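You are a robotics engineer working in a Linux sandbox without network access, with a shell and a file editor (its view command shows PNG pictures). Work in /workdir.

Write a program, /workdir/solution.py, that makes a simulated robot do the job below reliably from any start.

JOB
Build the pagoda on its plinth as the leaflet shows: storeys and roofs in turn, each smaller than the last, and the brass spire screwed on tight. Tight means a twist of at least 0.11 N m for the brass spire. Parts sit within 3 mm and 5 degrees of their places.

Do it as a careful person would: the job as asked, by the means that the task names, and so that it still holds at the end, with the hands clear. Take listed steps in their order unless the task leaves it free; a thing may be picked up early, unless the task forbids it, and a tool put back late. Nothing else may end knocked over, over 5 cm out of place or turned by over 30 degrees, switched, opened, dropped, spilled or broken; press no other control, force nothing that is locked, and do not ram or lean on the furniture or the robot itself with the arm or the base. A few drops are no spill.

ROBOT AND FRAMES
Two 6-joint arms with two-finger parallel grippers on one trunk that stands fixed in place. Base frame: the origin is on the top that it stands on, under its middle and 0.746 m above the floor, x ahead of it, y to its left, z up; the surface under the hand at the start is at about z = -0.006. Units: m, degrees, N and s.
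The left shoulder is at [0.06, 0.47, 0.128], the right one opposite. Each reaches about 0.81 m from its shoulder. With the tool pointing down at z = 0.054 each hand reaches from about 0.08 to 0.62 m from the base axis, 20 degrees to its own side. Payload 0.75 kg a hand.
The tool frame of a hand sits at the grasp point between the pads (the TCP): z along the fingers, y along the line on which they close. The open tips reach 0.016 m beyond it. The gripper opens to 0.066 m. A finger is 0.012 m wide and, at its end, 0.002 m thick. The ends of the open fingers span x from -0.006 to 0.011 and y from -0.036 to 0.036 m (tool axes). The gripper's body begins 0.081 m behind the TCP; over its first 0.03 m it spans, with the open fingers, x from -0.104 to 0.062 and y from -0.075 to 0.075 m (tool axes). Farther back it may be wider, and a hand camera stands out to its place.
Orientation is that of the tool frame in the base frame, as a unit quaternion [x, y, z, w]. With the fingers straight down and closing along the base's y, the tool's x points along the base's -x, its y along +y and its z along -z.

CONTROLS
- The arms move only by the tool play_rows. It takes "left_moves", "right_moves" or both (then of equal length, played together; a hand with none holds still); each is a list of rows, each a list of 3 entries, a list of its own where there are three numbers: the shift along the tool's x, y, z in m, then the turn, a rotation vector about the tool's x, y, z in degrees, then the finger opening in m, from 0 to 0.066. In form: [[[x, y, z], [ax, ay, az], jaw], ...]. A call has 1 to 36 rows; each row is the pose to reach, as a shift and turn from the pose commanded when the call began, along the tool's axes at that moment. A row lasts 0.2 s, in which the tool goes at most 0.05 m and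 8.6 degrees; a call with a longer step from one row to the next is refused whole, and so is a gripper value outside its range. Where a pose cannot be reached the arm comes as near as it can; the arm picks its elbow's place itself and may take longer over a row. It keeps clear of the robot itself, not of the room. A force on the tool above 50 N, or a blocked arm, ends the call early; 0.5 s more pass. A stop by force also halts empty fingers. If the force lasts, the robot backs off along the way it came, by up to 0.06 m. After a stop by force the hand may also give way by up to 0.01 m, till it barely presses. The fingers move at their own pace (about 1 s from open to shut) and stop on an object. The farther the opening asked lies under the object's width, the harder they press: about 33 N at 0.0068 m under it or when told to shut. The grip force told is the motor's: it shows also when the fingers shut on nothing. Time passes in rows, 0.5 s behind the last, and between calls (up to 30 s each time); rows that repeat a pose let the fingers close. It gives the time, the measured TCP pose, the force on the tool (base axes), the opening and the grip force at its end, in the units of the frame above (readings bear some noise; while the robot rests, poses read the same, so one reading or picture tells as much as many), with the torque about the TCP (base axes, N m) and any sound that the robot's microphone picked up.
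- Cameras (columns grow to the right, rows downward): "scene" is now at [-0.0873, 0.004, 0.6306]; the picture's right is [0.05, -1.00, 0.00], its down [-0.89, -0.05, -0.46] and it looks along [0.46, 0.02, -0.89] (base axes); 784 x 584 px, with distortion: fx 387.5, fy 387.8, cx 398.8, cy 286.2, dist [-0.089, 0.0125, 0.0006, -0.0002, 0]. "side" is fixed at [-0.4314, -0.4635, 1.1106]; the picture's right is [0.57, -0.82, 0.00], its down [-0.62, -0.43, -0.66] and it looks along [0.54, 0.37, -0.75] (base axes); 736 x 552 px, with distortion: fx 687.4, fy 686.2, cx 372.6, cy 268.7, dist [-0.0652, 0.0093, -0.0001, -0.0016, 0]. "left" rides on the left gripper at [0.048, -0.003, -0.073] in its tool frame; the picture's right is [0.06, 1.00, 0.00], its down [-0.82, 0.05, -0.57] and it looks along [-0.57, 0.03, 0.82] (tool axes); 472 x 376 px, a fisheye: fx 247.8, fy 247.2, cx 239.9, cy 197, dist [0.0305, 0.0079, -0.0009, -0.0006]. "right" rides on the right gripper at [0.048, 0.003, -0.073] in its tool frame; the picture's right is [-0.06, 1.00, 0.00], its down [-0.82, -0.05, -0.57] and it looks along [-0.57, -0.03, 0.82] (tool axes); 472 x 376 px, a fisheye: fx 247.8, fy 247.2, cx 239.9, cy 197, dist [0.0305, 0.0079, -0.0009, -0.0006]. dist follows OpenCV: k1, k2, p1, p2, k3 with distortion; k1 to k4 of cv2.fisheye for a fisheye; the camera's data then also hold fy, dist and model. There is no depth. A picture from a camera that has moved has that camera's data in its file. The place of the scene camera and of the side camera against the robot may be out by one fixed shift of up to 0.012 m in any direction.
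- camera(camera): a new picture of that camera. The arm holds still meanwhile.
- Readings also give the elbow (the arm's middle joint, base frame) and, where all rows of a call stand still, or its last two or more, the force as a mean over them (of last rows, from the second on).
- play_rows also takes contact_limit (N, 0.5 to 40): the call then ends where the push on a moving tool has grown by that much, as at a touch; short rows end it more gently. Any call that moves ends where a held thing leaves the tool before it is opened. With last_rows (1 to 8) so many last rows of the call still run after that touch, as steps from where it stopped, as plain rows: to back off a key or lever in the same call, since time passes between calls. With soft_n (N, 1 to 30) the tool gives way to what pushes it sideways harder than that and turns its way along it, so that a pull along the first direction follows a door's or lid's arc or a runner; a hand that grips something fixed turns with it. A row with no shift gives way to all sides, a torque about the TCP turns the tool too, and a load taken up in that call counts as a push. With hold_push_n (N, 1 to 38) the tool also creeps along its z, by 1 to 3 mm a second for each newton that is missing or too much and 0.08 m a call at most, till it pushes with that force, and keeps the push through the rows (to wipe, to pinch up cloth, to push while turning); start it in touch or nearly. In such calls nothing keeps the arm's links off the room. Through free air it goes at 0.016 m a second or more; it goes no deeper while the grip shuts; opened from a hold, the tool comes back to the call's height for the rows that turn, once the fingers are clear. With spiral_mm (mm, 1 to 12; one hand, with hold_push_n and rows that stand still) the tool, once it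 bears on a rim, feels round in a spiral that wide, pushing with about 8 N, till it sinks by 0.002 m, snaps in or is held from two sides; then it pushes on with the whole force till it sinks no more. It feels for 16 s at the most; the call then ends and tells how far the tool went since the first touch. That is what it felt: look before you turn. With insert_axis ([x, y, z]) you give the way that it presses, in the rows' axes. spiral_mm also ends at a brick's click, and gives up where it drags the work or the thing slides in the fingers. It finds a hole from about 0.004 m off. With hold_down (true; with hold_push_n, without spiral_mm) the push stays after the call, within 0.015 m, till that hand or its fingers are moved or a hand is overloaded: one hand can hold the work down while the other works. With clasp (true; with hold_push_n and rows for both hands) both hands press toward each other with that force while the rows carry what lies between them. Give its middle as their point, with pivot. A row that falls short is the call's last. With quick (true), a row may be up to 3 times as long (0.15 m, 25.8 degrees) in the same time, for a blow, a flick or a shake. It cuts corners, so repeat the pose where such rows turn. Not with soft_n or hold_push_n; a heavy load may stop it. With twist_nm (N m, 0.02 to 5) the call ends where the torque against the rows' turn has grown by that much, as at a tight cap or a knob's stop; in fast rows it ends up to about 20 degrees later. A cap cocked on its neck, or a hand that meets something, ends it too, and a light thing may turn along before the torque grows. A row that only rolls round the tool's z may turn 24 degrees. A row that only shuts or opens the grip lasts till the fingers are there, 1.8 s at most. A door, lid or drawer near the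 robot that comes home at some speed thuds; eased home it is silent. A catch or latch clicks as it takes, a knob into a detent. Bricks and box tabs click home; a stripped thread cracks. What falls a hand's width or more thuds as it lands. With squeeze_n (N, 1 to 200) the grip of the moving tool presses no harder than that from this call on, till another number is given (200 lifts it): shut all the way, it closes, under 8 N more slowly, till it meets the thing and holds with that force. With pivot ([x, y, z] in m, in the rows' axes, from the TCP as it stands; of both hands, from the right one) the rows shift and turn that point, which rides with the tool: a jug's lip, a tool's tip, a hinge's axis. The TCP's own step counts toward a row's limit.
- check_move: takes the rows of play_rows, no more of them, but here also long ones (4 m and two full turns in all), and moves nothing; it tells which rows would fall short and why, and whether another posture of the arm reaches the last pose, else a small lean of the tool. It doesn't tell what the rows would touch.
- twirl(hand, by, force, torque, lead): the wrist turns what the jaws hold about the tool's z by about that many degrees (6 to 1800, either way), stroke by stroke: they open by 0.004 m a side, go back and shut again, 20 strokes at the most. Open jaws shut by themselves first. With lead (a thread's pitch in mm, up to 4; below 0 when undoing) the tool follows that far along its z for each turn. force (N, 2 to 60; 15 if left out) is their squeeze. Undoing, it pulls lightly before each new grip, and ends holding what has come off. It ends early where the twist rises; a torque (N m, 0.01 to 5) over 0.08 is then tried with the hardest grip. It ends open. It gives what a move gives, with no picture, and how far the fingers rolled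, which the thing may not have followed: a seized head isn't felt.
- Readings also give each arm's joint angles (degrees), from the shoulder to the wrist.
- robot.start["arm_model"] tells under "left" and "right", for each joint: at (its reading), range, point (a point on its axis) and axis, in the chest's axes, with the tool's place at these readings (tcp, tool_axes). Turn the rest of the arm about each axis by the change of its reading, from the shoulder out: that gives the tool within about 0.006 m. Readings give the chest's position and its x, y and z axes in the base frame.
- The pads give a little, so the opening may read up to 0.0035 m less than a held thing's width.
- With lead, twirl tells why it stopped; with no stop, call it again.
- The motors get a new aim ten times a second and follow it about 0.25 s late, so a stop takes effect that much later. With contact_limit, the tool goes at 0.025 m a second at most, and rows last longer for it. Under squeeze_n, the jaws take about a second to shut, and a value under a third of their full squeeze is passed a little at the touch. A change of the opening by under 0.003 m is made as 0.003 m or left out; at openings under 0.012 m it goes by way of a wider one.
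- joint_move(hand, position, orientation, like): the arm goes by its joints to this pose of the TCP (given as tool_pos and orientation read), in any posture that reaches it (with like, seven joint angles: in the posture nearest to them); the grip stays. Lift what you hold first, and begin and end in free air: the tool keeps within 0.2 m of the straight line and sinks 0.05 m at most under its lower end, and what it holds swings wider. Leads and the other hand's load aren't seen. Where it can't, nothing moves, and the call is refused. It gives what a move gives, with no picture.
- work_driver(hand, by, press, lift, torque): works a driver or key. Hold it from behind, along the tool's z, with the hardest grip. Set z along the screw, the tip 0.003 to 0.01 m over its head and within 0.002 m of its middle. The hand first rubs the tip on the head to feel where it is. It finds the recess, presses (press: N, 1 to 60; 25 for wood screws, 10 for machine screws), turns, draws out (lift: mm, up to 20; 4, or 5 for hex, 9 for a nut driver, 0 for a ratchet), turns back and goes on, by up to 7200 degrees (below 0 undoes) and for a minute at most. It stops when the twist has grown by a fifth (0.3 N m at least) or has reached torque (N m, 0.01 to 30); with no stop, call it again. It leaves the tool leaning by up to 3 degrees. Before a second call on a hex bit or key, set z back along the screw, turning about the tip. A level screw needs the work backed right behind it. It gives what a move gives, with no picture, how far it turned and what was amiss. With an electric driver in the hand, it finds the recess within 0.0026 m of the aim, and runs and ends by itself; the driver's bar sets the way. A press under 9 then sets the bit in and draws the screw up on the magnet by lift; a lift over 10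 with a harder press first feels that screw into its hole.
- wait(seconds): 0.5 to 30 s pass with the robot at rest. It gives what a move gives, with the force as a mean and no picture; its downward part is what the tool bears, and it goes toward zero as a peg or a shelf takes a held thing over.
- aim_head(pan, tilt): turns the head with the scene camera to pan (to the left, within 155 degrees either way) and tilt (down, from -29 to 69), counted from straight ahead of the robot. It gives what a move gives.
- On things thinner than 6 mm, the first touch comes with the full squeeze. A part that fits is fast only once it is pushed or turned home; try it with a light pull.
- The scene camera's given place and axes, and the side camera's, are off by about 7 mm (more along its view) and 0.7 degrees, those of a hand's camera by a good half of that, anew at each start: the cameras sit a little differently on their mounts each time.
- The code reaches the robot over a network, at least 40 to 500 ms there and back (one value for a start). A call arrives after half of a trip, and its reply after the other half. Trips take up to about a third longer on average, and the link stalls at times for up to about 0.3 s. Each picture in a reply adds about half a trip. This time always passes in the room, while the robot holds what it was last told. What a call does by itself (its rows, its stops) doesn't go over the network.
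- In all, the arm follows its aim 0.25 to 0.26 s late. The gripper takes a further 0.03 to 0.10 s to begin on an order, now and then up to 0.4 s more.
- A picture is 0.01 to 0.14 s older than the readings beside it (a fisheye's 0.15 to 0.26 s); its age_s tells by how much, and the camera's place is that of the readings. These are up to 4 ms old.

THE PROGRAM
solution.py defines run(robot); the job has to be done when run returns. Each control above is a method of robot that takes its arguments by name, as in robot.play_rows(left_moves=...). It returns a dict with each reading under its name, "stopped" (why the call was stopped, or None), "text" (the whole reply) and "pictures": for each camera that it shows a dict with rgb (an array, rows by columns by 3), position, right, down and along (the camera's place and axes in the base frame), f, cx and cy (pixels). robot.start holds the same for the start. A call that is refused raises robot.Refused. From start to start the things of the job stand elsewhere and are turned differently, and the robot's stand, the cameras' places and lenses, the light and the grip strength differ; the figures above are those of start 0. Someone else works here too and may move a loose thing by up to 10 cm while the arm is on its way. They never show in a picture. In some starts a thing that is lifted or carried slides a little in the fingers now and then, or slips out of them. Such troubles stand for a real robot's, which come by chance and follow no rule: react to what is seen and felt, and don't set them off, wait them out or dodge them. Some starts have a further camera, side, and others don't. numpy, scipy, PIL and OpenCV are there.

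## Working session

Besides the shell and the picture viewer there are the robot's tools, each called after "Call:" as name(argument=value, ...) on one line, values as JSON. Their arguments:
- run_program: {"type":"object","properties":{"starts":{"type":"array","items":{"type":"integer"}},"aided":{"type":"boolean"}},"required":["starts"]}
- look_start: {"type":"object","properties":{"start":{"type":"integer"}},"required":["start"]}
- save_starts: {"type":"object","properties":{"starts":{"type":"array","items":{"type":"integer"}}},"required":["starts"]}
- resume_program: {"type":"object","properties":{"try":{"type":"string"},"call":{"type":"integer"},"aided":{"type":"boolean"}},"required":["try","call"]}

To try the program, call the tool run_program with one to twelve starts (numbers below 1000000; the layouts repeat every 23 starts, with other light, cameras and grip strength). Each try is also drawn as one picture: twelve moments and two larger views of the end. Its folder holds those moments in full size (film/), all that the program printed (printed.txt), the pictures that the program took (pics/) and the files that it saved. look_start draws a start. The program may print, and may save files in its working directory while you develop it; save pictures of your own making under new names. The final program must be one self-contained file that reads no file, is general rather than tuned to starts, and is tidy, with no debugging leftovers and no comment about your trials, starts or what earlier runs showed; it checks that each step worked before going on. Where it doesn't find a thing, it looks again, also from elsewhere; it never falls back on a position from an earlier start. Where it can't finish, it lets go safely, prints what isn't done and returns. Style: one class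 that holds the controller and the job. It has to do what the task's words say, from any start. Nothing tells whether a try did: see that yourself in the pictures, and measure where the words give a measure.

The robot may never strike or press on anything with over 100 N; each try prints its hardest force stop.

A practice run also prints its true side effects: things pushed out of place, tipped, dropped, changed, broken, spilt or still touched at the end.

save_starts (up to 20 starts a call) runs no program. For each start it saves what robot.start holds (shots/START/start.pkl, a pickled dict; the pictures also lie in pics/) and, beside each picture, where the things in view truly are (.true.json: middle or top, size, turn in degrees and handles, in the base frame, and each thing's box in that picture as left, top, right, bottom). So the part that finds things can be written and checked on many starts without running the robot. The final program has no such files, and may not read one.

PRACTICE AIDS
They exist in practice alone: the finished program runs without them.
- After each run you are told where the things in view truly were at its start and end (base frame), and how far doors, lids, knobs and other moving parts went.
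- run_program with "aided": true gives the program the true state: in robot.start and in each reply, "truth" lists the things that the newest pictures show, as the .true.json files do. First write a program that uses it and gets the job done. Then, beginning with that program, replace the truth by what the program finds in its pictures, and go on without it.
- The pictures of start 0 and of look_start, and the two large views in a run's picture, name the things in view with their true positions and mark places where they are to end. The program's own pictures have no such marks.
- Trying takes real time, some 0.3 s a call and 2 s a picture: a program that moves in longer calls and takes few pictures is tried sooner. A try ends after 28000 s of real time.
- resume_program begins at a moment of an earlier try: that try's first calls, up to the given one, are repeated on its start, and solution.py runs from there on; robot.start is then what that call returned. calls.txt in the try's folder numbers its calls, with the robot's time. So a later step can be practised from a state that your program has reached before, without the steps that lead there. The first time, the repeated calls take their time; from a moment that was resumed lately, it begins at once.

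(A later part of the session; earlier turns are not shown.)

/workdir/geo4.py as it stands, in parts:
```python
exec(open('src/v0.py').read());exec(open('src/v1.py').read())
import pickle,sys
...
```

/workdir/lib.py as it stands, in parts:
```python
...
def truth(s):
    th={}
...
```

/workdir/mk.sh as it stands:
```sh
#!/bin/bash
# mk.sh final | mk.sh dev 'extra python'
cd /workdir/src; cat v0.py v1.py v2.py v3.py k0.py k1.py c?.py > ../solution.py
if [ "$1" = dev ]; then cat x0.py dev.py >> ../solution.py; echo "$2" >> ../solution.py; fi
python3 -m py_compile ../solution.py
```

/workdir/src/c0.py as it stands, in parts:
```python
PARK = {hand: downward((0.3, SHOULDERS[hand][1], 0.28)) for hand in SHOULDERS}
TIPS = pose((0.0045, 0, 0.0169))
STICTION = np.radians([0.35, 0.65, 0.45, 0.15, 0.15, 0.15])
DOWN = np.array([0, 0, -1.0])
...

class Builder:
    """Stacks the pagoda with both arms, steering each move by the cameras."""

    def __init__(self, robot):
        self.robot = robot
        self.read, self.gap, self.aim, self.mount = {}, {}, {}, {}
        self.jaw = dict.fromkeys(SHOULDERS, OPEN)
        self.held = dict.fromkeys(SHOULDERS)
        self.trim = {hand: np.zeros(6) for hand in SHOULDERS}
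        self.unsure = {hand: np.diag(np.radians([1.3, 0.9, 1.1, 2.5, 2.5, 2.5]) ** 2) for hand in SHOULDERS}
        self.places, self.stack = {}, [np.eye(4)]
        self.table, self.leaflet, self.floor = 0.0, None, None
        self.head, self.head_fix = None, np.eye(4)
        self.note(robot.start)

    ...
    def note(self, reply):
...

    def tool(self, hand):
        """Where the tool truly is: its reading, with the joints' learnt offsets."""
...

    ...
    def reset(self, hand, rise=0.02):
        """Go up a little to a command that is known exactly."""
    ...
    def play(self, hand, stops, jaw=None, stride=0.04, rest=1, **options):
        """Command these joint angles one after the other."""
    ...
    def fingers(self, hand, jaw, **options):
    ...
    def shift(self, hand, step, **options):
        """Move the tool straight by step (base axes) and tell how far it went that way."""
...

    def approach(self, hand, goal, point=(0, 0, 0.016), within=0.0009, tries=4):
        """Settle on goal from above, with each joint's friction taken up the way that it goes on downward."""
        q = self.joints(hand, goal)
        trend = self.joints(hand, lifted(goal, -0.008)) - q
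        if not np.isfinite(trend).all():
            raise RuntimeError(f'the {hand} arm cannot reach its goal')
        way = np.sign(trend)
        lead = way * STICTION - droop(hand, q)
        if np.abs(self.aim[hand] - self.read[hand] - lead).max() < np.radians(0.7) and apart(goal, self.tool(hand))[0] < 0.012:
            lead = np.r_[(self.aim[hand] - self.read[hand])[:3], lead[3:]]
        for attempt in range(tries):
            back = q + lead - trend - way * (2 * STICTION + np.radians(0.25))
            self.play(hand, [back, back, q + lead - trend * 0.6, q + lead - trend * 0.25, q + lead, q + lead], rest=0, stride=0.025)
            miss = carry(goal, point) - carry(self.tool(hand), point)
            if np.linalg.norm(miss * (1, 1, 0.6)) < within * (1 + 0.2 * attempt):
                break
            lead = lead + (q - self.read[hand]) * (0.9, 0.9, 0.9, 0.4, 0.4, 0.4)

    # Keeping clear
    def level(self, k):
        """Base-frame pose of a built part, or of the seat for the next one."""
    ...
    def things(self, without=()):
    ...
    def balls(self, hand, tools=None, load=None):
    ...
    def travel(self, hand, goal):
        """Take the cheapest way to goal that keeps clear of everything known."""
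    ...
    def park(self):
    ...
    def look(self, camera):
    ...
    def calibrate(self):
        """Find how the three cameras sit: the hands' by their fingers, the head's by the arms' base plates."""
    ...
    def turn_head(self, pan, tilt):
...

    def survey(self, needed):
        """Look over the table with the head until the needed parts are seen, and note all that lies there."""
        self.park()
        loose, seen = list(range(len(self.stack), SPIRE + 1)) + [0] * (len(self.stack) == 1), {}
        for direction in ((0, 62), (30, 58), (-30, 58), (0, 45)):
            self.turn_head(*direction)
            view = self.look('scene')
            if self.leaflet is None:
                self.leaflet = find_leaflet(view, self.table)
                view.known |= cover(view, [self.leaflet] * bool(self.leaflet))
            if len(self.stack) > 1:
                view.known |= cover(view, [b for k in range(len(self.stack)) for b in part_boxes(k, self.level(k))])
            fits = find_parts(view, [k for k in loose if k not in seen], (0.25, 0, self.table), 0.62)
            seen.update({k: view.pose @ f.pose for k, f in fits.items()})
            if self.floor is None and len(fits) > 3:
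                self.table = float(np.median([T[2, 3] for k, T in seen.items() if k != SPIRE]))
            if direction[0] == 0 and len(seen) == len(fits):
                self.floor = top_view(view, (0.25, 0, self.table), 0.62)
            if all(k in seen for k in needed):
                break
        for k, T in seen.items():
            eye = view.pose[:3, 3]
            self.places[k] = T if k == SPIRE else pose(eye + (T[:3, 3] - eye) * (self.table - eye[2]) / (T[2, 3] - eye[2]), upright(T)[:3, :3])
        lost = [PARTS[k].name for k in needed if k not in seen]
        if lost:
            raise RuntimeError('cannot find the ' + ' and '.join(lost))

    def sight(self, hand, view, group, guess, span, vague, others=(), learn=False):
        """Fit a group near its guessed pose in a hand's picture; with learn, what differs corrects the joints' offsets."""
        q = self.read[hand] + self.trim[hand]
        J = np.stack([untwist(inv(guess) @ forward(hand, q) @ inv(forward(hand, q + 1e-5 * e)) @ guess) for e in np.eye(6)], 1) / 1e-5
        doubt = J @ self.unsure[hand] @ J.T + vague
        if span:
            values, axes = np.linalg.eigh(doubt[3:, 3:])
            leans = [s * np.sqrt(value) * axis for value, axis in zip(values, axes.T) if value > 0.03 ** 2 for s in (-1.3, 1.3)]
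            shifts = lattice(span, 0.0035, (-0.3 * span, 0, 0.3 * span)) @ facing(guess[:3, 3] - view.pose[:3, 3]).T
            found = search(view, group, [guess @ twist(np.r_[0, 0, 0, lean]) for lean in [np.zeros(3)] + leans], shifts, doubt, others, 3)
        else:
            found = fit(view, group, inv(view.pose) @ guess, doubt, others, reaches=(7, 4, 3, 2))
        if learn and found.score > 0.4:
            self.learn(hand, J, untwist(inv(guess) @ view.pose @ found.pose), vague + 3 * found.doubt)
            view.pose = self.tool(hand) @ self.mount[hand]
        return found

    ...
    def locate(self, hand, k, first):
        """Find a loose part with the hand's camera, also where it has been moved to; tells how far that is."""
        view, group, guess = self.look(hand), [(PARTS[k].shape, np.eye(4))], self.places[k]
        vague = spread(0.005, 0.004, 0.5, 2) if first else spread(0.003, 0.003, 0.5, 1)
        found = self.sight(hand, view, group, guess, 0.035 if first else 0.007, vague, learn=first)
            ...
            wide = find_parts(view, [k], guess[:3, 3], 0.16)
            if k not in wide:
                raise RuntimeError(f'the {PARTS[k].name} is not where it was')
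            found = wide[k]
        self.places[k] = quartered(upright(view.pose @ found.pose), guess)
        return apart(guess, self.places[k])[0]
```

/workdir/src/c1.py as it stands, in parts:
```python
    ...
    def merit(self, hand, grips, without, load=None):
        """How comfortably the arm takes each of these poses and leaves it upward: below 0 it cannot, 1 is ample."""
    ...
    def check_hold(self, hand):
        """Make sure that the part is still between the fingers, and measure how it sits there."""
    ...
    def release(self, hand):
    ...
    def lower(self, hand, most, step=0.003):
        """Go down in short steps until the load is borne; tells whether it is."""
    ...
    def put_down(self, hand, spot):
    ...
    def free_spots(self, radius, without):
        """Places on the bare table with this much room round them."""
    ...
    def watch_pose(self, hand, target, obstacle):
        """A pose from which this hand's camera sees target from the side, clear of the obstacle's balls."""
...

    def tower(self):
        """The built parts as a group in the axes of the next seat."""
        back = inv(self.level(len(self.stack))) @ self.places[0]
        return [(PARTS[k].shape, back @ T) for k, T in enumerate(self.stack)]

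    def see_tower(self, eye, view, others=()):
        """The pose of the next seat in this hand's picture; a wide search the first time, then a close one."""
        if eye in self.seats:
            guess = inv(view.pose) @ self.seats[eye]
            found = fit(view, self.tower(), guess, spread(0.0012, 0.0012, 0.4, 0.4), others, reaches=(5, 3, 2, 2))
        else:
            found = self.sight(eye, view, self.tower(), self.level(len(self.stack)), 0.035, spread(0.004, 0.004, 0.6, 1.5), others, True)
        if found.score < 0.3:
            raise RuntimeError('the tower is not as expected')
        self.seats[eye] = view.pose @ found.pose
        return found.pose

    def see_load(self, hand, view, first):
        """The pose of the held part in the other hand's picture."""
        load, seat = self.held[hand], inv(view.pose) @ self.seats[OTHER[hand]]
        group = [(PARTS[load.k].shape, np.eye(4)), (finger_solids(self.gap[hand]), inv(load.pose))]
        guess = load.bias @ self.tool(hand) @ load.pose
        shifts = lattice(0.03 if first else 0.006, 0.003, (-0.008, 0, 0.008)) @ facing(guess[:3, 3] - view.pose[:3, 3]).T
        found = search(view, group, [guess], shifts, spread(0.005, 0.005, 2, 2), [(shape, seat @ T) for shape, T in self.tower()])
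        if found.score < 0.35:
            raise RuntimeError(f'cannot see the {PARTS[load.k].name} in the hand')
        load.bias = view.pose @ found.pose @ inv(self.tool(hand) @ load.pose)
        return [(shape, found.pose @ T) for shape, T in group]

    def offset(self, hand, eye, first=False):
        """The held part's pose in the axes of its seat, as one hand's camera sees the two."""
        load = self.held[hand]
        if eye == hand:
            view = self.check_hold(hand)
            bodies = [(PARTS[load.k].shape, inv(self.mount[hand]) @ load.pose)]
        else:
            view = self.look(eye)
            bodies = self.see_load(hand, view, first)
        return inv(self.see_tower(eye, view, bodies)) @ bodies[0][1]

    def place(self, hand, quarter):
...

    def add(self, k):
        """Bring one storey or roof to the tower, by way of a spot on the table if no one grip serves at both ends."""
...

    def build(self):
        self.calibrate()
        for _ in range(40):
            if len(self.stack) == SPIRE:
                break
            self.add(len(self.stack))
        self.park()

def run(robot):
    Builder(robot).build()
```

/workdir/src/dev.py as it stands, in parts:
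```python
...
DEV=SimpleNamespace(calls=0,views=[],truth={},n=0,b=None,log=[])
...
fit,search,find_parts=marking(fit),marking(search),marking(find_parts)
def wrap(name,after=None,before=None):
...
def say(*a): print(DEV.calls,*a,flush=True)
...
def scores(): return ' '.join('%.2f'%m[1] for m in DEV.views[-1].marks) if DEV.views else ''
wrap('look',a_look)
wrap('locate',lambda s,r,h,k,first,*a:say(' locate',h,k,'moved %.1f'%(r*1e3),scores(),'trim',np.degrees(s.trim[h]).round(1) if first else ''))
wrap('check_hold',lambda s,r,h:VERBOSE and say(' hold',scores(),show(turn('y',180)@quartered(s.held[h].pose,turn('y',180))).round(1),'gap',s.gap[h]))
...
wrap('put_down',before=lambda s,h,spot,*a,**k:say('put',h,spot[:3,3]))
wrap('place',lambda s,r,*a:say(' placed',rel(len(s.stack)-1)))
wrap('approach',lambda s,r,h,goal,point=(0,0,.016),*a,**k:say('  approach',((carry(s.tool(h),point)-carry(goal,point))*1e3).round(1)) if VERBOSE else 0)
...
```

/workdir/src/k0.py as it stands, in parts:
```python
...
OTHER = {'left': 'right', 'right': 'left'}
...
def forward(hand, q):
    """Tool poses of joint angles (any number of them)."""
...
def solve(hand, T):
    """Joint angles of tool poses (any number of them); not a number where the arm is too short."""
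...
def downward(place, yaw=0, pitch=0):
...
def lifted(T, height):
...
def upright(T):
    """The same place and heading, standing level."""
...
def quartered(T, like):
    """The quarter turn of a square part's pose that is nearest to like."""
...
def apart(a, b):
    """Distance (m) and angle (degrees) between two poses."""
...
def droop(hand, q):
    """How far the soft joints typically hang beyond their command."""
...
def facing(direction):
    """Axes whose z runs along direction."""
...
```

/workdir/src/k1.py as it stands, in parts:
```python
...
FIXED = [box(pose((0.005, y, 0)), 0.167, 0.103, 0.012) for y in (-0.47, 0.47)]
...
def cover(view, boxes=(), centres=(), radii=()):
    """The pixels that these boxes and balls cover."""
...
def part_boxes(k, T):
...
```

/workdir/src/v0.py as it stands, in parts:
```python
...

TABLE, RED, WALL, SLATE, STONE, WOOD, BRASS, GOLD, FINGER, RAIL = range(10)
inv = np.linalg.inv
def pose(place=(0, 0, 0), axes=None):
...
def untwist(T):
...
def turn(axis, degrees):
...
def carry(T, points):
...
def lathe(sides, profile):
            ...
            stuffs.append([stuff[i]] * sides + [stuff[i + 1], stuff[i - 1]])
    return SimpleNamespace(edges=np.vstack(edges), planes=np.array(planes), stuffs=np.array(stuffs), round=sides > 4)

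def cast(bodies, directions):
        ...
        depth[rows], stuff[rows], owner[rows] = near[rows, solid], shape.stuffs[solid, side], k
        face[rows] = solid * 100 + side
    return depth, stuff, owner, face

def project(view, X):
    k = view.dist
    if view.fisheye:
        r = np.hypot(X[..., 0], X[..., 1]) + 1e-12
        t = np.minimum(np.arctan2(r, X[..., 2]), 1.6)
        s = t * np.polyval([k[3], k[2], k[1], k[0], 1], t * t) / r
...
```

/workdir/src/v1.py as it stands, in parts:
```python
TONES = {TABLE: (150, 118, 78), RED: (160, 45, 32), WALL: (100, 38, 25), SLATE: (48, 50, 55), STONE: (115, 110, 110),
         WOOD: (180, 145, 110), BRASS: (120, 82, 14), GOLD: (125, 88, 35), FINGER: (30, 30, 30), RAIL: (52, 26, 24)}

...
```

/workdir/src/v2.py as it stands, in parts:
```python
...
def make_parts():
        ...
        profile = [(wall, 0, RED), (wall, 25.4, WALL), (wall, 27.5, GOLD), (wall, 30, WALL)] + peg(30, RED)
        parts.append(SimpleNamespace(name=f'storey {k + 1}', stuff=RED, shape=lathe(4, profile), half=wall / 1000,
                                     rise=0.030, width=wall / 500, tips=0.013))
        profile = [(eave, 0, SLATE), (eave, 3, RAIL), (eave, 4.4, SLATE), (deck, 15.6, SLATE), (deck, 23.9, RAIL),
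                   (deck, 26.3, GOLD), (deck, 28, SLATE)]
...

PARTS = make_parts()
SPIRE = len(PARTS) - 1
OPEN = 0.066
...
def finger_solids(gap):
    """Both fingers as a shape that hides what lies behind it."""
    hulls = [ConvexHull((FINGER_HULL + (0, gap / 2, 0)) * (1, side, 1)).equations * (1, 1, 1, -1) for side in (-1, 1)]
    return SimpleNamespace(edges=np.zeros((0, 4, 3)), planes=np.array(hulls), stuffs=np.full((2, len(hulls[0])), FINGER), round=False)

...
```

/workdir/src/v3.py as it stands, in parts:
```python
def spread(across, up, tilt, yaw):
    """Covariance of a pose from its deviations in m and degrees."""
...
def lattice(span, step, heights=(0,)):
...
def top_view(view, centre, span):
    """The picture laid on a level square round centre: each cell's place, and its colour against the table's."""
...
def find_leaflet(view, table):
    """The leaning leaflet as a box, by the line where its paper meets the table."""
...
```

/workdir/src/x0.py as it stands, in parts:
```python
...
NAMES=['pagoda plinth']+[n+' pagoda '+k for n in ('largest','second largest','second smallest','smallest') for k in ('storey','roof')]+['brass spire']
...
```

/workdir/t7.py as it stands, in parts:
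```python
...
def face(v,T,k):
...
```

View /workdir/pics/a.jpg

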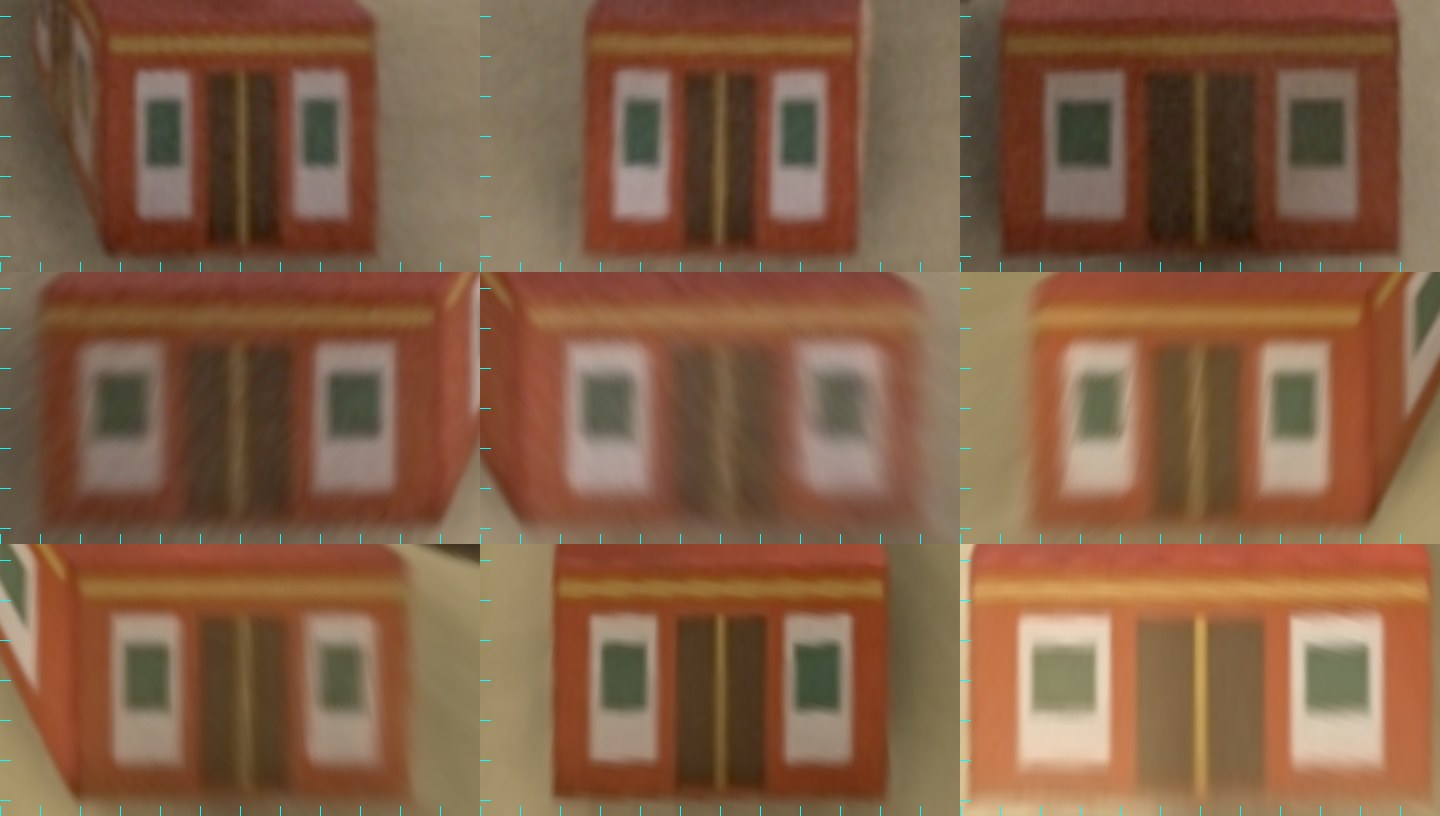

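```bash
cd /workdir && python3 - <<'E'
import re
p='src/v0.py';s=open(p).read()
s=s.replace("TABLE, RED, WALL, SLATE, STONE, WOOD, BRASS, GOLD, FINGER, RAIL = range(10)","TABLE, RED, WALL, SLATE, STONE, WOOD, BRASS, GOLD, FINGER, RAIL, FRAME, PANE, DOOR = range(13)")
s=s.replace("""    return SimpleNamespace(edges=np.vstack(edges), planes=np.array(planes), stuffs=np.array(stuffs), round=sides > 4)
""","""    return SimpleNamespace(edges=np.vstack(edges), planes=np.array(planes), stuffs=np.array(stuffs), round=sides > 4, panels=[])

def paint(shape, wall, panels):
    \"\"\"Put mirrored panels (from, to, bottom, top, material) on all four walls of a shape.\"\"\"
    shape.panels, edges = panels, [shape.edges]
    for near, far, low, high, _ in panels:
        corners = np.array([(wall, far, low), (wall, far, high), (wall, near, high), (wall, near, low), (wall, far, low)])
        sides = np.array([(a, b, (1, 0, 0), (1, 0, 0)) for a, b in zip(corners, corners[1:] if near else corners[1:3])])
        edges += [carry(turn('z', a), sides * (1, mirror, 1)) for a in (0, 90, 180, 270) for mirror in (-1, 1)]
    shape.edges = np.vstack(edges)
    return shape
""")
s=s.replace("""        face[rows] = solid * 100 + side
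""","""        face[rows] = solid * 100 + side
        if shape.panels:
            rows = rows[stuff[rows] == WALL]
            hit = carry(inv(T), directions[rows] * depth[rows, None])
            out, up = np.abs(hit[:, :2]).min(1), hit[:, 2]
            for near, far, low, high, material in shape.panels:
                stuff[rows[(near <= out) & (out < far) & (low < up) & (up < high)]] = material
""")
open(p,'w').write(s)
p='src/v1.py';s=open(p).read()
s=s.replace("FINGER: (30, 30, 30), RAIL: (52, 26, 24)}","FINGER: (30, 30, 30), RAIL: (52, 26, 24),\n         FRAME: (140, 120, 110), PANE: (45, 62, 42), DOOR: (48, 30, 18)}")
open(p,'w').write(s)
p='src/v2.py';s=open(p).read()
s=s.replace("""        parts.append(SimpleNamespace(name=f'storey {k + 1}', stuff=RED, shape=lathe(4, profile), half=wall / 1000,
                                     rise=0.030, width=wall / 500, tips=0.013))
""","""        half = wall / 1000
        shape = paint(lathe(4, profile), half, [(0.385 * half, 0.785 * half, 0.0048, 0.0231, FRAME), (0, 0.28 * half, 0.001, 0.023, DOOR),
                                                (0.45 * half, 0.715 * half, 0.0111, 0.0197, PANE)])
        parts.append(SimpleNamespace(name=f'storey {k + 1}', stuff=RED, shape=shape, half=half, rise=0.030, width=2 * half, tips=0.013))
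""")
s=s.replace("FINGER), round=False)","FINGER), round=False, panels=[])")
open(p,'w').write(s)
E
cat t3.py
cat > src/e2.py <<'E'
def exp(b):
    hand='left'
    b.reset(hand);b.fingers(hand,OPEN)
    for q0 in ([-75.8,23.3,81.3,9.1,64,-29.3],):
        goal=lifted(forward(hand,np.radians(q0)),0.03)
        b.travel(hand,lifted(goal,0.02))
        q=solve(hand,goal);trend=solve(hand,lifted(goal,-0.008))-q;way=np.sign(trend);lead=way*STICTION-droop(hand,q)
        print(np.degrees(trend))
        F=2*STICTION+np.radians(.25)
        back=-trend-way*F
        pats={'A':[back,back,-.6*trend,-.25*trend,0*q,0*q],
              'B':[back,back]+[back*s for s in (.8,.6,.45,.3,.2,.1,.05,0,0)],
              'C':[2*back,2*back]+[back*s for s in (1.5,1,.5,0)],
              'D':[s*F*way for s in (-1.5,-1.5,1.2,1.2,-1,-1,.8,.8,-.6,-.6,.45,.45,-.3,-.3,.15,0)],
              'E':[back,back]+[back*s for s in (.8,.6,.45,.3,.2,.1,.05,0,0,0,0,0,0,0,0)]}
        for n,p in pats.items():
            R=[]
            for i in range(7):
                b.play(hand,[q+lead+x for x in p],rest=0,stride=.04)
                R.append(np.r_[np.degrees(b.read[hand]-q),(b.tool(hand)@TIPS-goal@TIPS)[:3,3]*1e3])
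            print(n,np.mean(R,0),'sd',np.std(R,0))
            if n in 'AB': print(np.array(R))
        for i in range(3):
            b.note(b.robot.wait(seconds=1));print(np.degrees(b.read[hand]-q))
MAIN=exp
E
./mk.sh dev "$(cat src/e2.py)"
```

```text
from lib import *
for s in eval(sys.argv[1]):
    d=startof(s);th=truth(s);v=make_view(d['pictures']['scene']);t=time.time();o='%2d '%s
    for h in SHOULDERS: v.hidden|=cover(v,(),*arm_balls(h,toolof(d,h)))
    L=find_leaflet(v,-.005)
    v.known=cover(v,FIXED+([L] if L else []))
    F=find_parts(v,range(10),(.25,0,-.005),.62)
    for k in range(10):
        if k not in F: o+='   ---    ';continue
        E=inv(truepose(th[NAMES[k]]))@v.pose@F[k].pose
        ok=np.linalg.norm(E[:3,3])<.04 and (k<9 or E[2,2]>.9)
        o+=' %s%2d/%3d/%2d'%(' ' if ok else '!',F[k].score*100,F[k].support,np.linalg.norm(E[:3,3])*1e3)
    if L and 'pagoda leaflet' in th:
        q=th['pagoda leaflet'];W=pose([*q['centre'][:2],-.005])@turn('z',q['yaw']+90)@pose((-.0965,0,0));o+=str(show(inv(W)@L.pose@pose((-.03,0,-.135)))[[0,1,5]].round())
    print(o,'%.1f'%(time.time()-t),flush=True)
```

Call:
run_program(starts=[0], aided=true)

```text
start 0: the program ran to its end; ended at 115 s after 41 calls; force stops 0; side effects: none; picture: runs/011_start0/film.png
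truly, at the start (base frame, m): pagoda plinth middle [0.163, -0.02, 0.014], turned 166.0 degrees; largest pagoda storey middle [0.06, -0.274, 0.014], turned 168.0 degrees; largest pagoda roof middle [0.477, 0.429, 0.013], turned 164.0 degrees; second largest pagoda storey middle [0.312, 0.31, 0.014], turned 17.0 degrees; second largest pagoda roof middle [0.349, -0.035, 0.013], turned 53.0 degrees; second smallest pagoda storey middle [0.214, -0.262, 0.014], turned 155.0 degrees; second smallest pagoda roof middle [0.227, 0.208, 0.013], turned 72.0 degrees; smallest pagoda storey middle [0.543, 0.29, 0.014], turned 79.0 degrees; smallest pagoda roof middle [0.371, -0.3, 0.012], turned 157.0 degrees; brass spire middle [0.446, -0.126, 0.002], turned -88.0 degrees; pagoda leaflet middle [0.631, -0.016, 0.126], turned -106.0 degrees
truly, at the end (base frame, m): pagoda plinth middle [0.163, -0.02, 0.014], turned 166.0 degrees; largest pagoda storey middle [0.06, -0.274, 0.014], turned 168.0 degrees; largest pagoda roof middle [0.477, 0.429, 0.013], turned 164.0 degrees; second largest pagoda storey middle [0.312, 0.31, 0.014], turned 17.0 degrees; second largest pagoda roof middle [0.349, -0.035, 0.013], turned 53.0 degrees; second smallest pagoda storey middle [0.214, -0.262, 0.014], turned 155.0 degrees; second smallest pagoda roof middle [0.227, 0.208, 0.013], turned 72.0 degrees; smallest pagoda storey middle [0.543, 0.29, 0.014], turned 79.0 degrees; smallest pagoda roof middle [0.371, -0.3, 0.012], turned 157.0 degrees; brass spire middle [0.446, -0.126, 0.002], turned -88.0 degrees; pagoda leaflet middle [0.631, -0.016, 0.126], turned -106.0 degrees
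[ 0.    0.29  1.1   0.08 -1.37 -0.23]
A [-0.16  0.05  0.08  0.02  0.07 -0.02 -1.38  0.19 -0.92] sd [0.01 0.12 0.15 0.12 0.16 0.07 0.44 0.47 0.49]
[[-0.17 -0.18  0.36  0.04 -0.27  0.04 -1.48  0.15 -0.31]
 [-0.16  0.1   0.06  0.08  0.16 -0.04 -1.31  0.47 -1.31]
 [-0.14 -0.1   0.2  -0.    0.12  0.01 -1.52  0.94 -0.41]
 [-0.16  0.14 -0.11  0.2   0.06 -0.17 -0.56 -0.49 -0.51]
 [-0.15  0.15 -0.1  -0.2   0.31  0.07 -2.08  0.17 -1.01]
 [-0.16  0.12  0.02 -0.07 -0.01 -0.01 -1.63 -0.39 -1.21]
 [-0.14  0.12  0.1   0.07  0.09 -0.02 -1.11  0.47 -1.71]]
B [-0.13  0.05  0.34 -0.04 -0.19 -0.01 -1.47  0.44 -2.28] sd [0.01 0.14 0.28 0.14 0.27 0.14 0.39 1.31 1.82]
[[-0.13 -0.03  0.27  0.05 -0.34 -0.04 -0.99 -0.35 -1.11]
 [-0.15 -0.19  0.7  -0.08 -0.78 -0.08 -1.71 -0.22 -1.91]
 [-0.13  0.23  0.8   0.2  -0.04 -0.27 -1.33  3.27 -6.6 ]
 [-0.11 -0.03  0.2   0.02 -0.11  0.01 -1.    0.19 -0.81]
 [-0.14  0.03  0.32 -0.13  0.09  0.12 -2.07  1.3  -2.31]
 [-0.12  0.12  0.07 -0.08 -0.07  0.02 -1.33 -0.29 -1.51]
 [-0.12  0.19  0.   -0.26 -0.08  0.18 -1.88 -0.81 -1.71]]
C [-0.11  0.16 -0.03 -0.03  0.1   0.09 -1.08 -0.07 -1.28] sd [0.03 0.24 0.35 0.16 0.29 0.23 0.61 0.61 1.32]
D [-0.06  0.57  0.85  0.09 -0.18 -0.19 -1.02  3.15 -9.75] sd [0.03 0.15 0.24 0.14 0.18 0.12 0.63 1.21 1.04]
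E [-0.    0.06  0.25 -0.03 -0.12  0.   -0.31  0.64 -1.92] sd [0.02 0.13 0.16 0.14 0.17 0.17 0.2  1.01 1.15]
[-0.   -0.21  0.32 -0.04 -0.31  0.02]
[-0.   -0.21  0.32 -0.04 -0.31  0.02]
[-0.   -0.21  0.32 -0.04 -0.31  0.02]
41 end 115.2
```

```bash
cd /workdir && cat > src/e2.py <<'E'
def exp(b):
    hand='left'
    b.reset(hand);b.fingers(hand,OPEN)
    for q0 in ([-75.8,23.3,81.3,9.1,64,-29.3],[-45,10,70,0,85,-29.3]):
        goal=lifted(forward(hand,np.radians(q0)),0.03)
        b.travel(hand,lifted(goal,0.02))
        q=solve(hand,goal);trend=solve(hand,lifted(goal,-0.008))-q;way=np.sign(trend);lead=way*STICTION-droop(hand,q)
        print(np.degrees(trend))
        F=2*STICTION+np.radians(.25)
        back=-trend-way*F
        A=[back,back,-.6*trend,-.25*trend,0*q,0*q]
        st=lambda:np.r_[np.degrees(b.read[hand]-q),(b.tool(hand)@TIPS-goal@TIPS)[:3,3]*1e3]
        b.play(hand,[q+lead+x for x in A],rest=0);print('A',st())
        for i in range(5):
            b.play(hand,[q+lead],rest=0);print('zero',st())
        for i in range(16):
            b.play(hand,[q+lead+trend*(i+1)/8],rest=0);print('1mm',st())
        for n,p in {'one':[1],'five':[.1,.4,.7,1,1],'slow':np.linspace(.08,1,12)}.items():
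            R=[]
            for i in range(7):
                b.play(hand,[q+lead+x for x in A],rest=0);a=st()
                b.play(hand,[q+lead+trend*x for x in p],rest=0);R.append(np.r_[a[6:],st()[6:]])
            R=np.array(R);print(n,'hover',R[:,:3].mean(0),R[:,:3].std(0),'low',R[:,3:].mean(0),R[:,3:].std(0),'diff sd',(R[:,3:]-R[:,:3]).std(0))
MAIN=exp
E
./mk.sh dev "$(cat src/e2.py)"
```

```text
(no output)
```

Call:
run_program(starts=[0], aided=true)

```text
start 0: the program ran to its end; ended at 201 s after 132 calls; force stops 0; side effects: none; picture: runs/012_start0/film.png
truly, at the start (base frame, m): pagoda plinth middle [0.163, -0.02, 0.014], turned 166.0 degrees; largest pagoda storey middle [0.06, -0.274, 0.014], turned 168.0 degrees; largest pagoda roof middle [0.477, 0.429, 0.013], turned 164.0 degrees; second largest pagoda storey middle [0.312, 0.31, 0.014], turned 17.0 degrees; second largest pagoda roof middle [0.349, -0.035, 0.013], turned 53.0 degrees; second smallest pagoda storey middle [0.214, -0.262, 0.014], turned 155.0 degrees; second smallest pagoda roof middle [0.227, 0.208, 0.013], turned 72.0 degrees; smallest pagoda storey middle [0.543, 0.29, 0.014], turned 79.0 degrees; smallest pagoda roof middle [0.371, -0.3, 0.012], turned 157.0 degrees; brass spire middle [0.446, -0.126, 0.002], turned -88.0 degrees; pagoda leaflet middle [0.631, -0.016, 0.126], turned -106.0 degrees
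truly, at the end (base frame, m): pagoda plinth middle [0.163, -0.02, 0.014], turned 166.0 degrees; largest pagoda storey middle [0.06, -0.274, 0.014], turned 168.0 degrees; largest pagoda roof middle [0.477, 0.429, 0.013], turned 164.0 degrees; second largest pagoda storey middle [0.312, 0.31, 0.014], turned 17.0 degrees; second largest pagoda roof middle [0.349, -0.035, 0.013], turned 53.0 degrees; second smallest pagoda storey middle [0.214, -0.262, 0.014], turned 155.0 degrees; second smallest pagoda roof middle [0.227, 0.208, 0.013], turned 72.0 degrees; smallest pagoda storey middle [0.543, 0.29, 0.014], turned 79.0 degrees; smallest pagoda roof middle [0.371, -0.3, 0.012], turned 157.0 degrees; brass spire middle [0.446, -0.126, 0.002], turned -88.0 degrees; pagoda leaflet middle [0.631, -0.016, 0.126], turned -106.0 degrees
-2.12   0.01  -1.56   0.13 -13.71]
1mm [ -0.1    0.5    2.    -0.06  -2.29  -0.03  -1.76   0.43 -14.51]
1mm [ -0.12   0.5    2.24  -0.04  -2.54  -0.09  -1.96   0.63 -15.81]
1mm [ -0.12   0.54   2.35  -0.03  -2.69  -0.12  -1.96   0.63 -16.71]
1mm [ -0.17   0.56   2.35   0.08  -2.76  -0.2   -1.92   0.31 -16.71]
1mm [ -0.08   0.52   2.6   -0.03  -2.92  -0.12  -1.76   1.03 -17.81]
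one hover [-0.98  0.29 -1.58] [0.45 0.54 0.84] low [-1.14  0.53 -9.31] [0.49 0.57 0.41] diff sd [0.13 0.42 0.86]
five hover [-0.64  0.48 -1.56] [0.46 0.29 0.67] low [-0.79  0.66 -9.52] [0.5  0.35 0.65] diff sd [0.19 0.39 0.91]
slow hover [-0.09  0.64 -1.04] [0.45 0.51 0.71] low [-0.09  0.62 -9.54] [0.41 0.33 0.43] diff sd [0.15 0.53 0.83]
[ 0.   -0.51  2.31  0.   -1.8   0.  ]
A [ 0.16 -0.19  0.28  0.01 -0.19  0.12  0.64  1.28  0.07]
zero [ 0.16 -0.19  0.28  0.01 -0.19  0.12  0.64  1.28  0.07]
zero [ 0.16 -0.19  0.28  0.01 -0.19  0.12  0.64  1.28  0.07]
zero [ 0.16 -0.19  0.28  0.01 -0.19  0.12  0.64  1.28  0.07]
zero [ 0.16 -0.19  0.28  0.01 -0.19  0.12  0.64  1.28  0.07]
zero [ 0.16 -0.19  0.28  0.01 -0.19  0.12  0.64  1.28  0.07]
1mm [ 0.17 -0.4   0.75  0.01 -0.45  0.13  0.24  1.78 -0.83]
1mm [ 0.17 -0.37  0.9   0.01 -0.64  0.13  0.54  1.48 -1.83]
1mm [ 0.14 -0.68  1.76  0.02 -1.18  0.1  -0.16  1.88 -3.93]
1mm [ 0.13 -0.63  1.69  0.02 -1.16  0.09 -0.06  1.68 -3.93]
1mm [ 0.15 -0.68  1.86 -0.01 -1.44  0.11  0.37  1.34 -4.32]
1mm [ 0.15 -0.63  2.18  0.02 -1.65  0.11  0.54  1.28 -6.43]
1mm [ 0.15 -0.61  2.19  0.02 -1.68  0.11  0.64  1.18 -6.63]
1mm [ 0.15 -0.63  2.52  0.02 -1.99  0.11  0.84  0.98 -8.13]
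1mm [ 0.17 -0.67  2.91  0.01 -2.34  0.13  1.14  0.88 -9.83]
1mm [  0.16  -0.72   3.22   0.01  -2.6    0.12   1.14   0.78 -11.03]
1mm [  0.13  -0.7    3.38   0.02  -2.78   0.09   1.24   0.38 -12.03]
1mm [  0.15  -0.83   3.79   0.02  -3.07   0.11   1.14   0.68 -13.23]
1mm [  0.14  -0.86   4.02   0.02  -3.26   0.1    1.14   0.58 -14.13]
1mm [  0.14  -1.08   4.68   0.02  -3.7    0.1    0.74   0.98 -15.93]
1mm [  0.17  -1.16   4.9    0.01  -3.85   0.13   0.74   1.28 -16.53]
1mm [  0.22  -1.14   4.87  -0.09  -3.9    0.16   0.93   1.05 -16.42]
one hover [ 1.17  0.59 -1.31] [0.35 0.43 0.38] low [ 0.91  0.82 -9.68] [0.62 0.45 0.4 ] diff sd [0.52 0.54 0.24]
five hover [ 0.94  0.65 -1.14] [0.47 0.45 0.23] low [ 1.07  0.76 -9.4 ] [0.58 0.37 0.46] diff sd [0.83 0.27 0.4 ]
slow hover [ 0.83  0.72 -1.32] [0.37 0.51 0.37] low [ 0.97  0.76 -9.3 ] [0.53 0.42 0.37] diff sd [0.47 0.43 0.44]
132 end 201.1
```

```bash
cd /workdir && head -27 runs/012_start0/printed.txt
```

```text
[ 0.    0.29  1.1   0.08 -1.37 -0.23]
A [-0.17 -0.11  0.35 -0.18 -0.03  0.11 -2.36  0.83 -1.11]
zero [-0.17 -0.1   0.39 -0.17 -0.09  0.1  -2.36  0.83 -1.41]
zero [-0.17 -0.1   0.39 -0.17 -0.09  0.1  -2.36  0.83 -1.41]
zero [-0.17 -0.1   0.39 -0.17 -0.09  0.1  -2.36  0.83 -1.41]
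zero [-0.17 -0.1   0.39 -0.17 -0.09  0.1  -2.36  0.83 -1.41]
zero [-0.17 -0.1   0.39 -0.17 -0.09  0.1  -2.36  0.83 -1.41]
1mm [-0.2  -0.12  0.52 -0.14 -0.35  0.03 -2.45  0.38 -1.81]
1mm [-0.19  0.09  0.5  -0.14 -0.56  0.16 -2.24 -0.42 -3.41]
1mm [-0.18  0.11  0.64 -0.13 -0.72  0.15 -2.14 -0.32 -4.31]
1mm [-0.16  0.13  0.82 -0.12 -0.92  0.14 -2.04 -0.22 -5.41]
1mm [-0.1   0.17  0.96 -0.11 -1.08  0.02 -1.55 -0.02 -6.41]
1mm [-0.07  0.34  0.92 -0.15 -1.08  0.2  -1.36 -0.07 -7.71]
1mm [-0.08  0.36  1.03 -0.11 -1.36  0.15 -1.24 -0.62 -8.31]
1mm [-0.09  0.33  1.25 -0.1  -1.55  0.11 -1.44 -0.32 -9.21]
1mm [ -0.1    0.54   1.06  -0.12  -1.42   0.12  -1.46  -0.67 -10.11]
1mm [ -0.09   0.52   1.58  -0.09  -1.91   0.04  -1.56  -0.07 -12.61]
1mm [ -0.09   0.53   1.79  -0.08  -2.12   0.01  -1.56   0.13 -13.71]
1mm [ -0.1    0.5    2.    -0.06  -2.29  -0.03  -1.76   0.43 -14.51]
1mm [ -0.12   0.5    2.24  -0.04  -2.54  -0.09  -1.96   0.63 -15.81]
1mm [ -0.12   0.54   2.35  -0.03  -2.69  -0.12  -1.96   0.63 -16.71]
1mm [ -0.17   0.56   2.35   0.08  -2.76  -0.2   -1.92   0.31 -16.71]
1mm [ -0.08   0.52   2.6   -0.03  -2.92  -0.12  -1.76   1.03 -17.81]
one hover [-0.98  0.29 -1.58] [0.45 0.54 0.84] low [-1.14  0.53 -9.31] [0.49 0.57 0.41] diff sd [0.13 0.42 0.86]
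five hover [-0.64  0.48 -1.56] [0.46 0.29 0.67] low [-0.79  0.66 -9.52] [0.5  0.35 0.65] diff sd [0.19 0.39 0.91]
slow hover [-0.09  0.64 -1.04] [0.45 0.51 0.71] low [-0.09  0.62 -9.54] [0.41 0.33 0.43] diff sd [0.15 0.53 0.83]
[ 0.   -0.51  2.31  0.   -1.8   0.  ]
```

```bash
cd /workdir && python3 - <<'E'
p='src/c0.py';s=open(p).read()
s=s.replace("""        self.head, self.head_fix = None, np.eye(4)
""","""        self.head, self.head_fix, self.seat = None, np.eye(4), None
""")
s=s.replace("within=0.0009, tries=4):","within=0.0009, tries=6):")
s=s.replace("""            if np.linalg.norm(miss * (1, 1, 0.6)) < within * (1 + 0.2 * attempt):
                break
            lead = lead + (q - self.read[hand]) * (0.9, 0.9, 0.9, 0.4, 0.4, 0.4)
""","""            if np.linalg.norm(miss * (1, 1, 0.5)) < within * (1 + 0.1 * attempt):
                break
            lead = lead + (q - self.read[hand]) * (0.9, 0.9, 0.9, 0.5, 0.5, 0.5) / (1 + 0.5 * attempt)
""")
a=s.index("    def survey(self, needed):");b=s.index("    def sight(")
s=s[:a]+'''    def built(self):
        """The built parts as a group in the plinth's axes."""
        return [(PARTS[k].shape, T) for k, T in enumerate(self.stack)]

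    def survey(self, needed):
        """Look over the table with the head and note all that lies there; the hands look for needed parts that it misses."""
        self.park()
        loose, seen = list(range(len(self.stack), SPIRE + 1)) + [0] * (len(self.stack) == 1), {}
        for count, direction in enumerate(((0, 62), (30, 58), (-30, 58), (0, 45))):
            self.turn_head(*direction)
            view = self.look('scene')
            if self.leaflet is None:
                self.leaflet = find_leaflet(view, self.table)
                view.known |= cover(view, [self.leaflet] * bool(self.leaflet))
            if len(self.stack) > 1:
                if not count:
                    self.follow_tower(view)
                view.known |= cover(view, [b for k in range(len(self.stack)) for b in part_boxes(k, self.level(k))])
            fits = find_parts(view, [k for k in loose if k not in seen], (0.25, 0, self.table), 0.62)
            if self.floor is None and len(fits) > 3:
                self.table = float(np.median([(view.pose @ f.pose)[2, 3] for k, f in fits.items() if k != SPIRE]))
            if not count:
                self.floor = top_view(view, (0.25, 0, self.table), 0.62)
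            for k, found in fits.items():
                T, eye = view.pose @ found.pose, view.pose[:3, 3]
                seen[k] = T if k == SPIRE else pose(eye + (T[:3, 3] - eye) * (self.table - eye[2]) / (T[2, 3] - eye[2]), upright(T)[:3, :3])
            self.places.update(seen)
            if all(k in self.places for k in (needed if count else loose)):
                return
        for k in needed:
            if k not in self.places:
                self.sweep(k)

    def follow_tower(self, view):
        """Find the tower again in the head's picture, also if it has been pushed."""
        for span, step, yaws in ((0.01, 0.002, [0]), (0.12, 0.004, range(-40, 41, 10))):
            guesses = [self.places[0] @ turn('z', yaw) for yaw in yaws]
            found = search(view, self.built(), guesses, lattice(span, step), spread(0.004, 0.002, 0.5, 3))
            if found.score > 0.5:
                T = upright(view.pose @ found.pose)
                T[2, 3] = self.table
                self.places[0] = T
                return

    def sweep(self, k):
        """Search the table for a part with the hands' cameras."""
        for x, y in ((0.5, 0.08), (0.5, -0.08), (0.3, 0.2), (0.3, -0.2), (0.5, 0.35), (0.5, -0.35), (0.1, 0.2), (0.1, -0.2),
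                     (0.3, 0.55), (0.3, -0.55), (0.25, 0.01), (-0.08, 0.22), (-0.08, -0.22)):
            hand = 'left' if y > 0 else 'right'
            tools = np.array([downward((x, y, z), yaw, pitch) @ pose((0, 0, -0.15)) for z in (0, 0.06)
                              for yaw in range(0, 360, 20) for pitch in (15, 35, 50)])
            ease = self.merit(hand, tools, ())
            if ease.max() < 0.3:
                continue
            if apart(self.tool(OTHER[hand]), PARK[OTHER[hand]])[0] > 0.04:
                self.park()
            self.travel(hand, tools[ease.argmax()])
            view = self.look(hand)
            view.known = cover(view, FIXED + self.things() + [self.leaflet] * bool(self.leaflet))
            found = find_parts(view, [k], (x, y, self.table), 0.22).get(k)
            if found:
                self.places[k] = settled(k, view.pose @ found.pose)
                return
        raise RuntimeError(f'cannot find the {PARTS[k].name}')

'''+s[b:]
s=s.replace("""            if k not in wide:
                raise RuntimeError(f'the {PARTS[k].name} is not where it was')
""","""            if k not in wide:
                del self.places[k]
                raise RuntimeError(f'the {PARTS[k].name} is not where it was')
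""")
s=s.replace("quartered(upright(view.pose @ found.pose), guess)","quartered(settled(k, view.pose @ found.pose), guess)")
s=s.replace("class Builder:","def settled(k, T):\n    return upright(T)\n\nclass Builder:")
open(p,'w').write(s)

p='src/c1.py';s=open(p).read()
a=s.index("    def tower(self):");b=s.index("    def add(self, k):")
s=s[:a]+'''    def tower(self):
        """The built parts as a group in the axes of the next seat."""
        back = inv(self.level(len(self.stack))) @ self.places[0]
        return [(shape, back @ T) for shape, T in self.built()]

    def watch(self, eye, obstacle):
        """Bring this hand's camera beside the top of the tower and find the next seat in its picture."""
        guess = self.level(len(self.stack))
        self.travel(eye, self.watch_pose(eye, guess[:3, 3], obstacle))
        view = self.look(eye)
        found = self.sight(eye, view, self.tower(), guess, 0.035, spread(0.004, 0.004, 0.6, 1.5), learn=True)
        if found.score < 0.4:
            raise RuntimeError('the tower is not as expected')
        self.seat = view.pose @ found.pose

    def see_seat(self, view, others):
        """The pose of the next seat in the watching hand's picture."""
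        tower, guess = self.tower(), inv(view.pose) @ self.seat
        others = [(shape, guess @ T) for shape, T in tower[:-4]] + others
        found = fit(view, tower[-4:], guess, spread(0.0015, 0.0015, 0.5, 0.6), others, reaches=(5, 3, 2, 2))
        if found.score < 0.35:
            raise RuntimeError('the tower is not as expected')
        self.seat = view.pose @ found.pose
        return found.pose

    def see_part(self, view, group, guess, span):
        """The pose of a part over the tower in the watching hand's picture."""
        seat = inv(view.pose) @ self.seat
        shifts = lattice(span, 0.003, (-0.008, 0, 0.008)) @ facing(guess[:3, 3] - view.pose[:3, 3]).T
        found = search(view, group, [guess], shifts, spread(0.005, 0.005, 2, 2), [(shape, seat @ T) for shape, T in self.tower()])
        if found.score < 0.35:
            raise RuntimeError('cannot see the part over the tower')
        return found.pose

    def offset(self, hand, span=0.006):
        """The held part's pose in the axes of its seat, as the other hand's camera sees the two."""
        load, view = self.held[hand], self.look(OTHER[hand])
        group = [(PARTS[load.k].shape, np.eye(4)), (finger_solids(self.gap[hand]), inv(load.pose))]
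        seen = self.see_part(view, group, load.bias @ self.tool(hand) @ load.pose, span)
        load.bias = view.pose @ seen @ inv(self.tool(hand) @ load.pose)
        return inv(self.see_seat(view, [(shape, seen @ T) for shape, T in group])) @ seen

    def align(self, hand, spin):
        """Bring the held part just over its peg; tells how high it then is over its seat."""
        load, hover = self.held[hand], pose((0, 0, 0.0145)) @ spin
        for attempt in range(7):
            offset = self.offset(hand, 0.006 if attempt else 0.03)
            miss = untwist(offset @ inv(spin))
            near = np.linalg.norm(miss[:2]) < 0.0007 + 0.0002 * attempt and 0.011 < miss[2] < 0.018
            if attempt and near and np.degrees(abs(miss[5])) < 1 + 0.15 * attempt and np.degrees(np.linalg.norm(miss[3:5])) < 2.5:
                return miss[2]
            self.approach(hand, self.tool(hand) @ load.pose @ inv(offset) @ hover @ inv(load.pose), load.pose[:3, 3])
        raise RuntimeError(f'cannot line the {PARTS[load.k].name} up')

    def place(self, hand, quarter):
        """Set the held part on the tower while the other hand watches, and see that it sits."""
        load, eye, spin = self.held[hand], OTHER[hand], turn('z', quarter)
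        k, load.bias = load.k, np.eye(4)
        self.watch(eye, self.balls(hand, lifted(self.level(k) @ spin, 0.02) @ inv(load.pose)))
        self.travel(hand, lifted(self.level(k) @ spin, 0.035) @ inv(load.pose))
        for _ in range(4):
            self.check_hold(hand)
            height = self.align(hand, spin)
            self.lower(hand, height + 0.008)
            if self.offset(hand)[2, 3] < 0.005:
                break
            self.shift(hand, -0.018 * DOWN)
        else:
            raise RuntimeError(f'the {PARTS[k].name} does not go onto its peg')
        self.release(hand)
        view = self.look(eye)
        seen = self.see_part(view, [(PARTS[k].shape, np.eye(4))], self.seat, 0.009)
        distance, angle = apart(self.see_seat(view, [(PARTS[k].shape, seen)]), seen)
        if distance > 0.006 or angle > 6:
            raise RuntimeError(f'the {PARTS[k].name} does not sit')
        del self.places[k]
        self.stack.append(self.stack[-1] @ pose((0, 0, PARTS[k - 1].rise)))

'''+s[b:]
s=s.replace("""        self.calibrate()
        for _ in range(40):
            if len(self.stack) == SPIRE:
                break
            self.add(len(self.stack))
        self.park()
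""","""        self.calibrate()
        troubles = 0
        while len(self.stack) < SPIRE and troubles < 4:
            try:
                self.recover()
                self.add(len(self.stack))
            except RuntimeError as trouble:
                troubles += 1
                print(f'Trying again: {trouble}')
        self.park()
""")
s=s.replace("""    def build(self):
""","""    def recover(self):
        \"\"\"Leave both hands empty and open.\"\"\"
        for hand, load in self.held.items():
            if load and self.gap[hand] > PARTS[load.k].width - 0.007:
                self.shift(hand, -0.03 * DOWN)
                self.set_aside(hand)
            self.held[hand] = None
            if self.jaw[hand] < OPEN:
                self.fingers(hand, OPEN)

    def set_aside(self, hand):
        \"\"\"Put the held part down on the handiest free spot.\"\"\"
        load = self.held[hand]
        places = self.free_spots(1.42 * PARTS[load.k].half + 0.025, ())
        spots = np.array([pose(place) @ turn('z', yaw) for place in places for yaw in range(0, 360, 30)])
        ease = self.merit(hand, spots @ inv(load.pose), ()) - np.linalg.norm(spots[:, :3, 3] - self.tool(hand)[:3, 3], axis=1)
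        self.put_down(hand, spots[ease.argmax()])

    def build(self):
""")
open(p,'w').write(s)
p='src/dev.py';s=open(p).read()
s=s.replace("wrap('place',","wrap('lower',lambda s,r,h,*a,**k:say(' lower',r,s.reply[h+'_wrist_force']))\nwrap('place',")
s=s.replace("wrap('look',a_look)","wrap('look',a_look)\nwrap('survey',lambda s,r,n:say('survey',sorted(s.places),(s.places[0][:3,3]*1e3).round(),DEV.truth.get(NAMES[0],{}).get('centre'),DEV.truth.get(NAMES[0],{}).get('yaw')))")
open(p,'w').write(s)
E
./mk.sh dev
```

```text
(no output)
```

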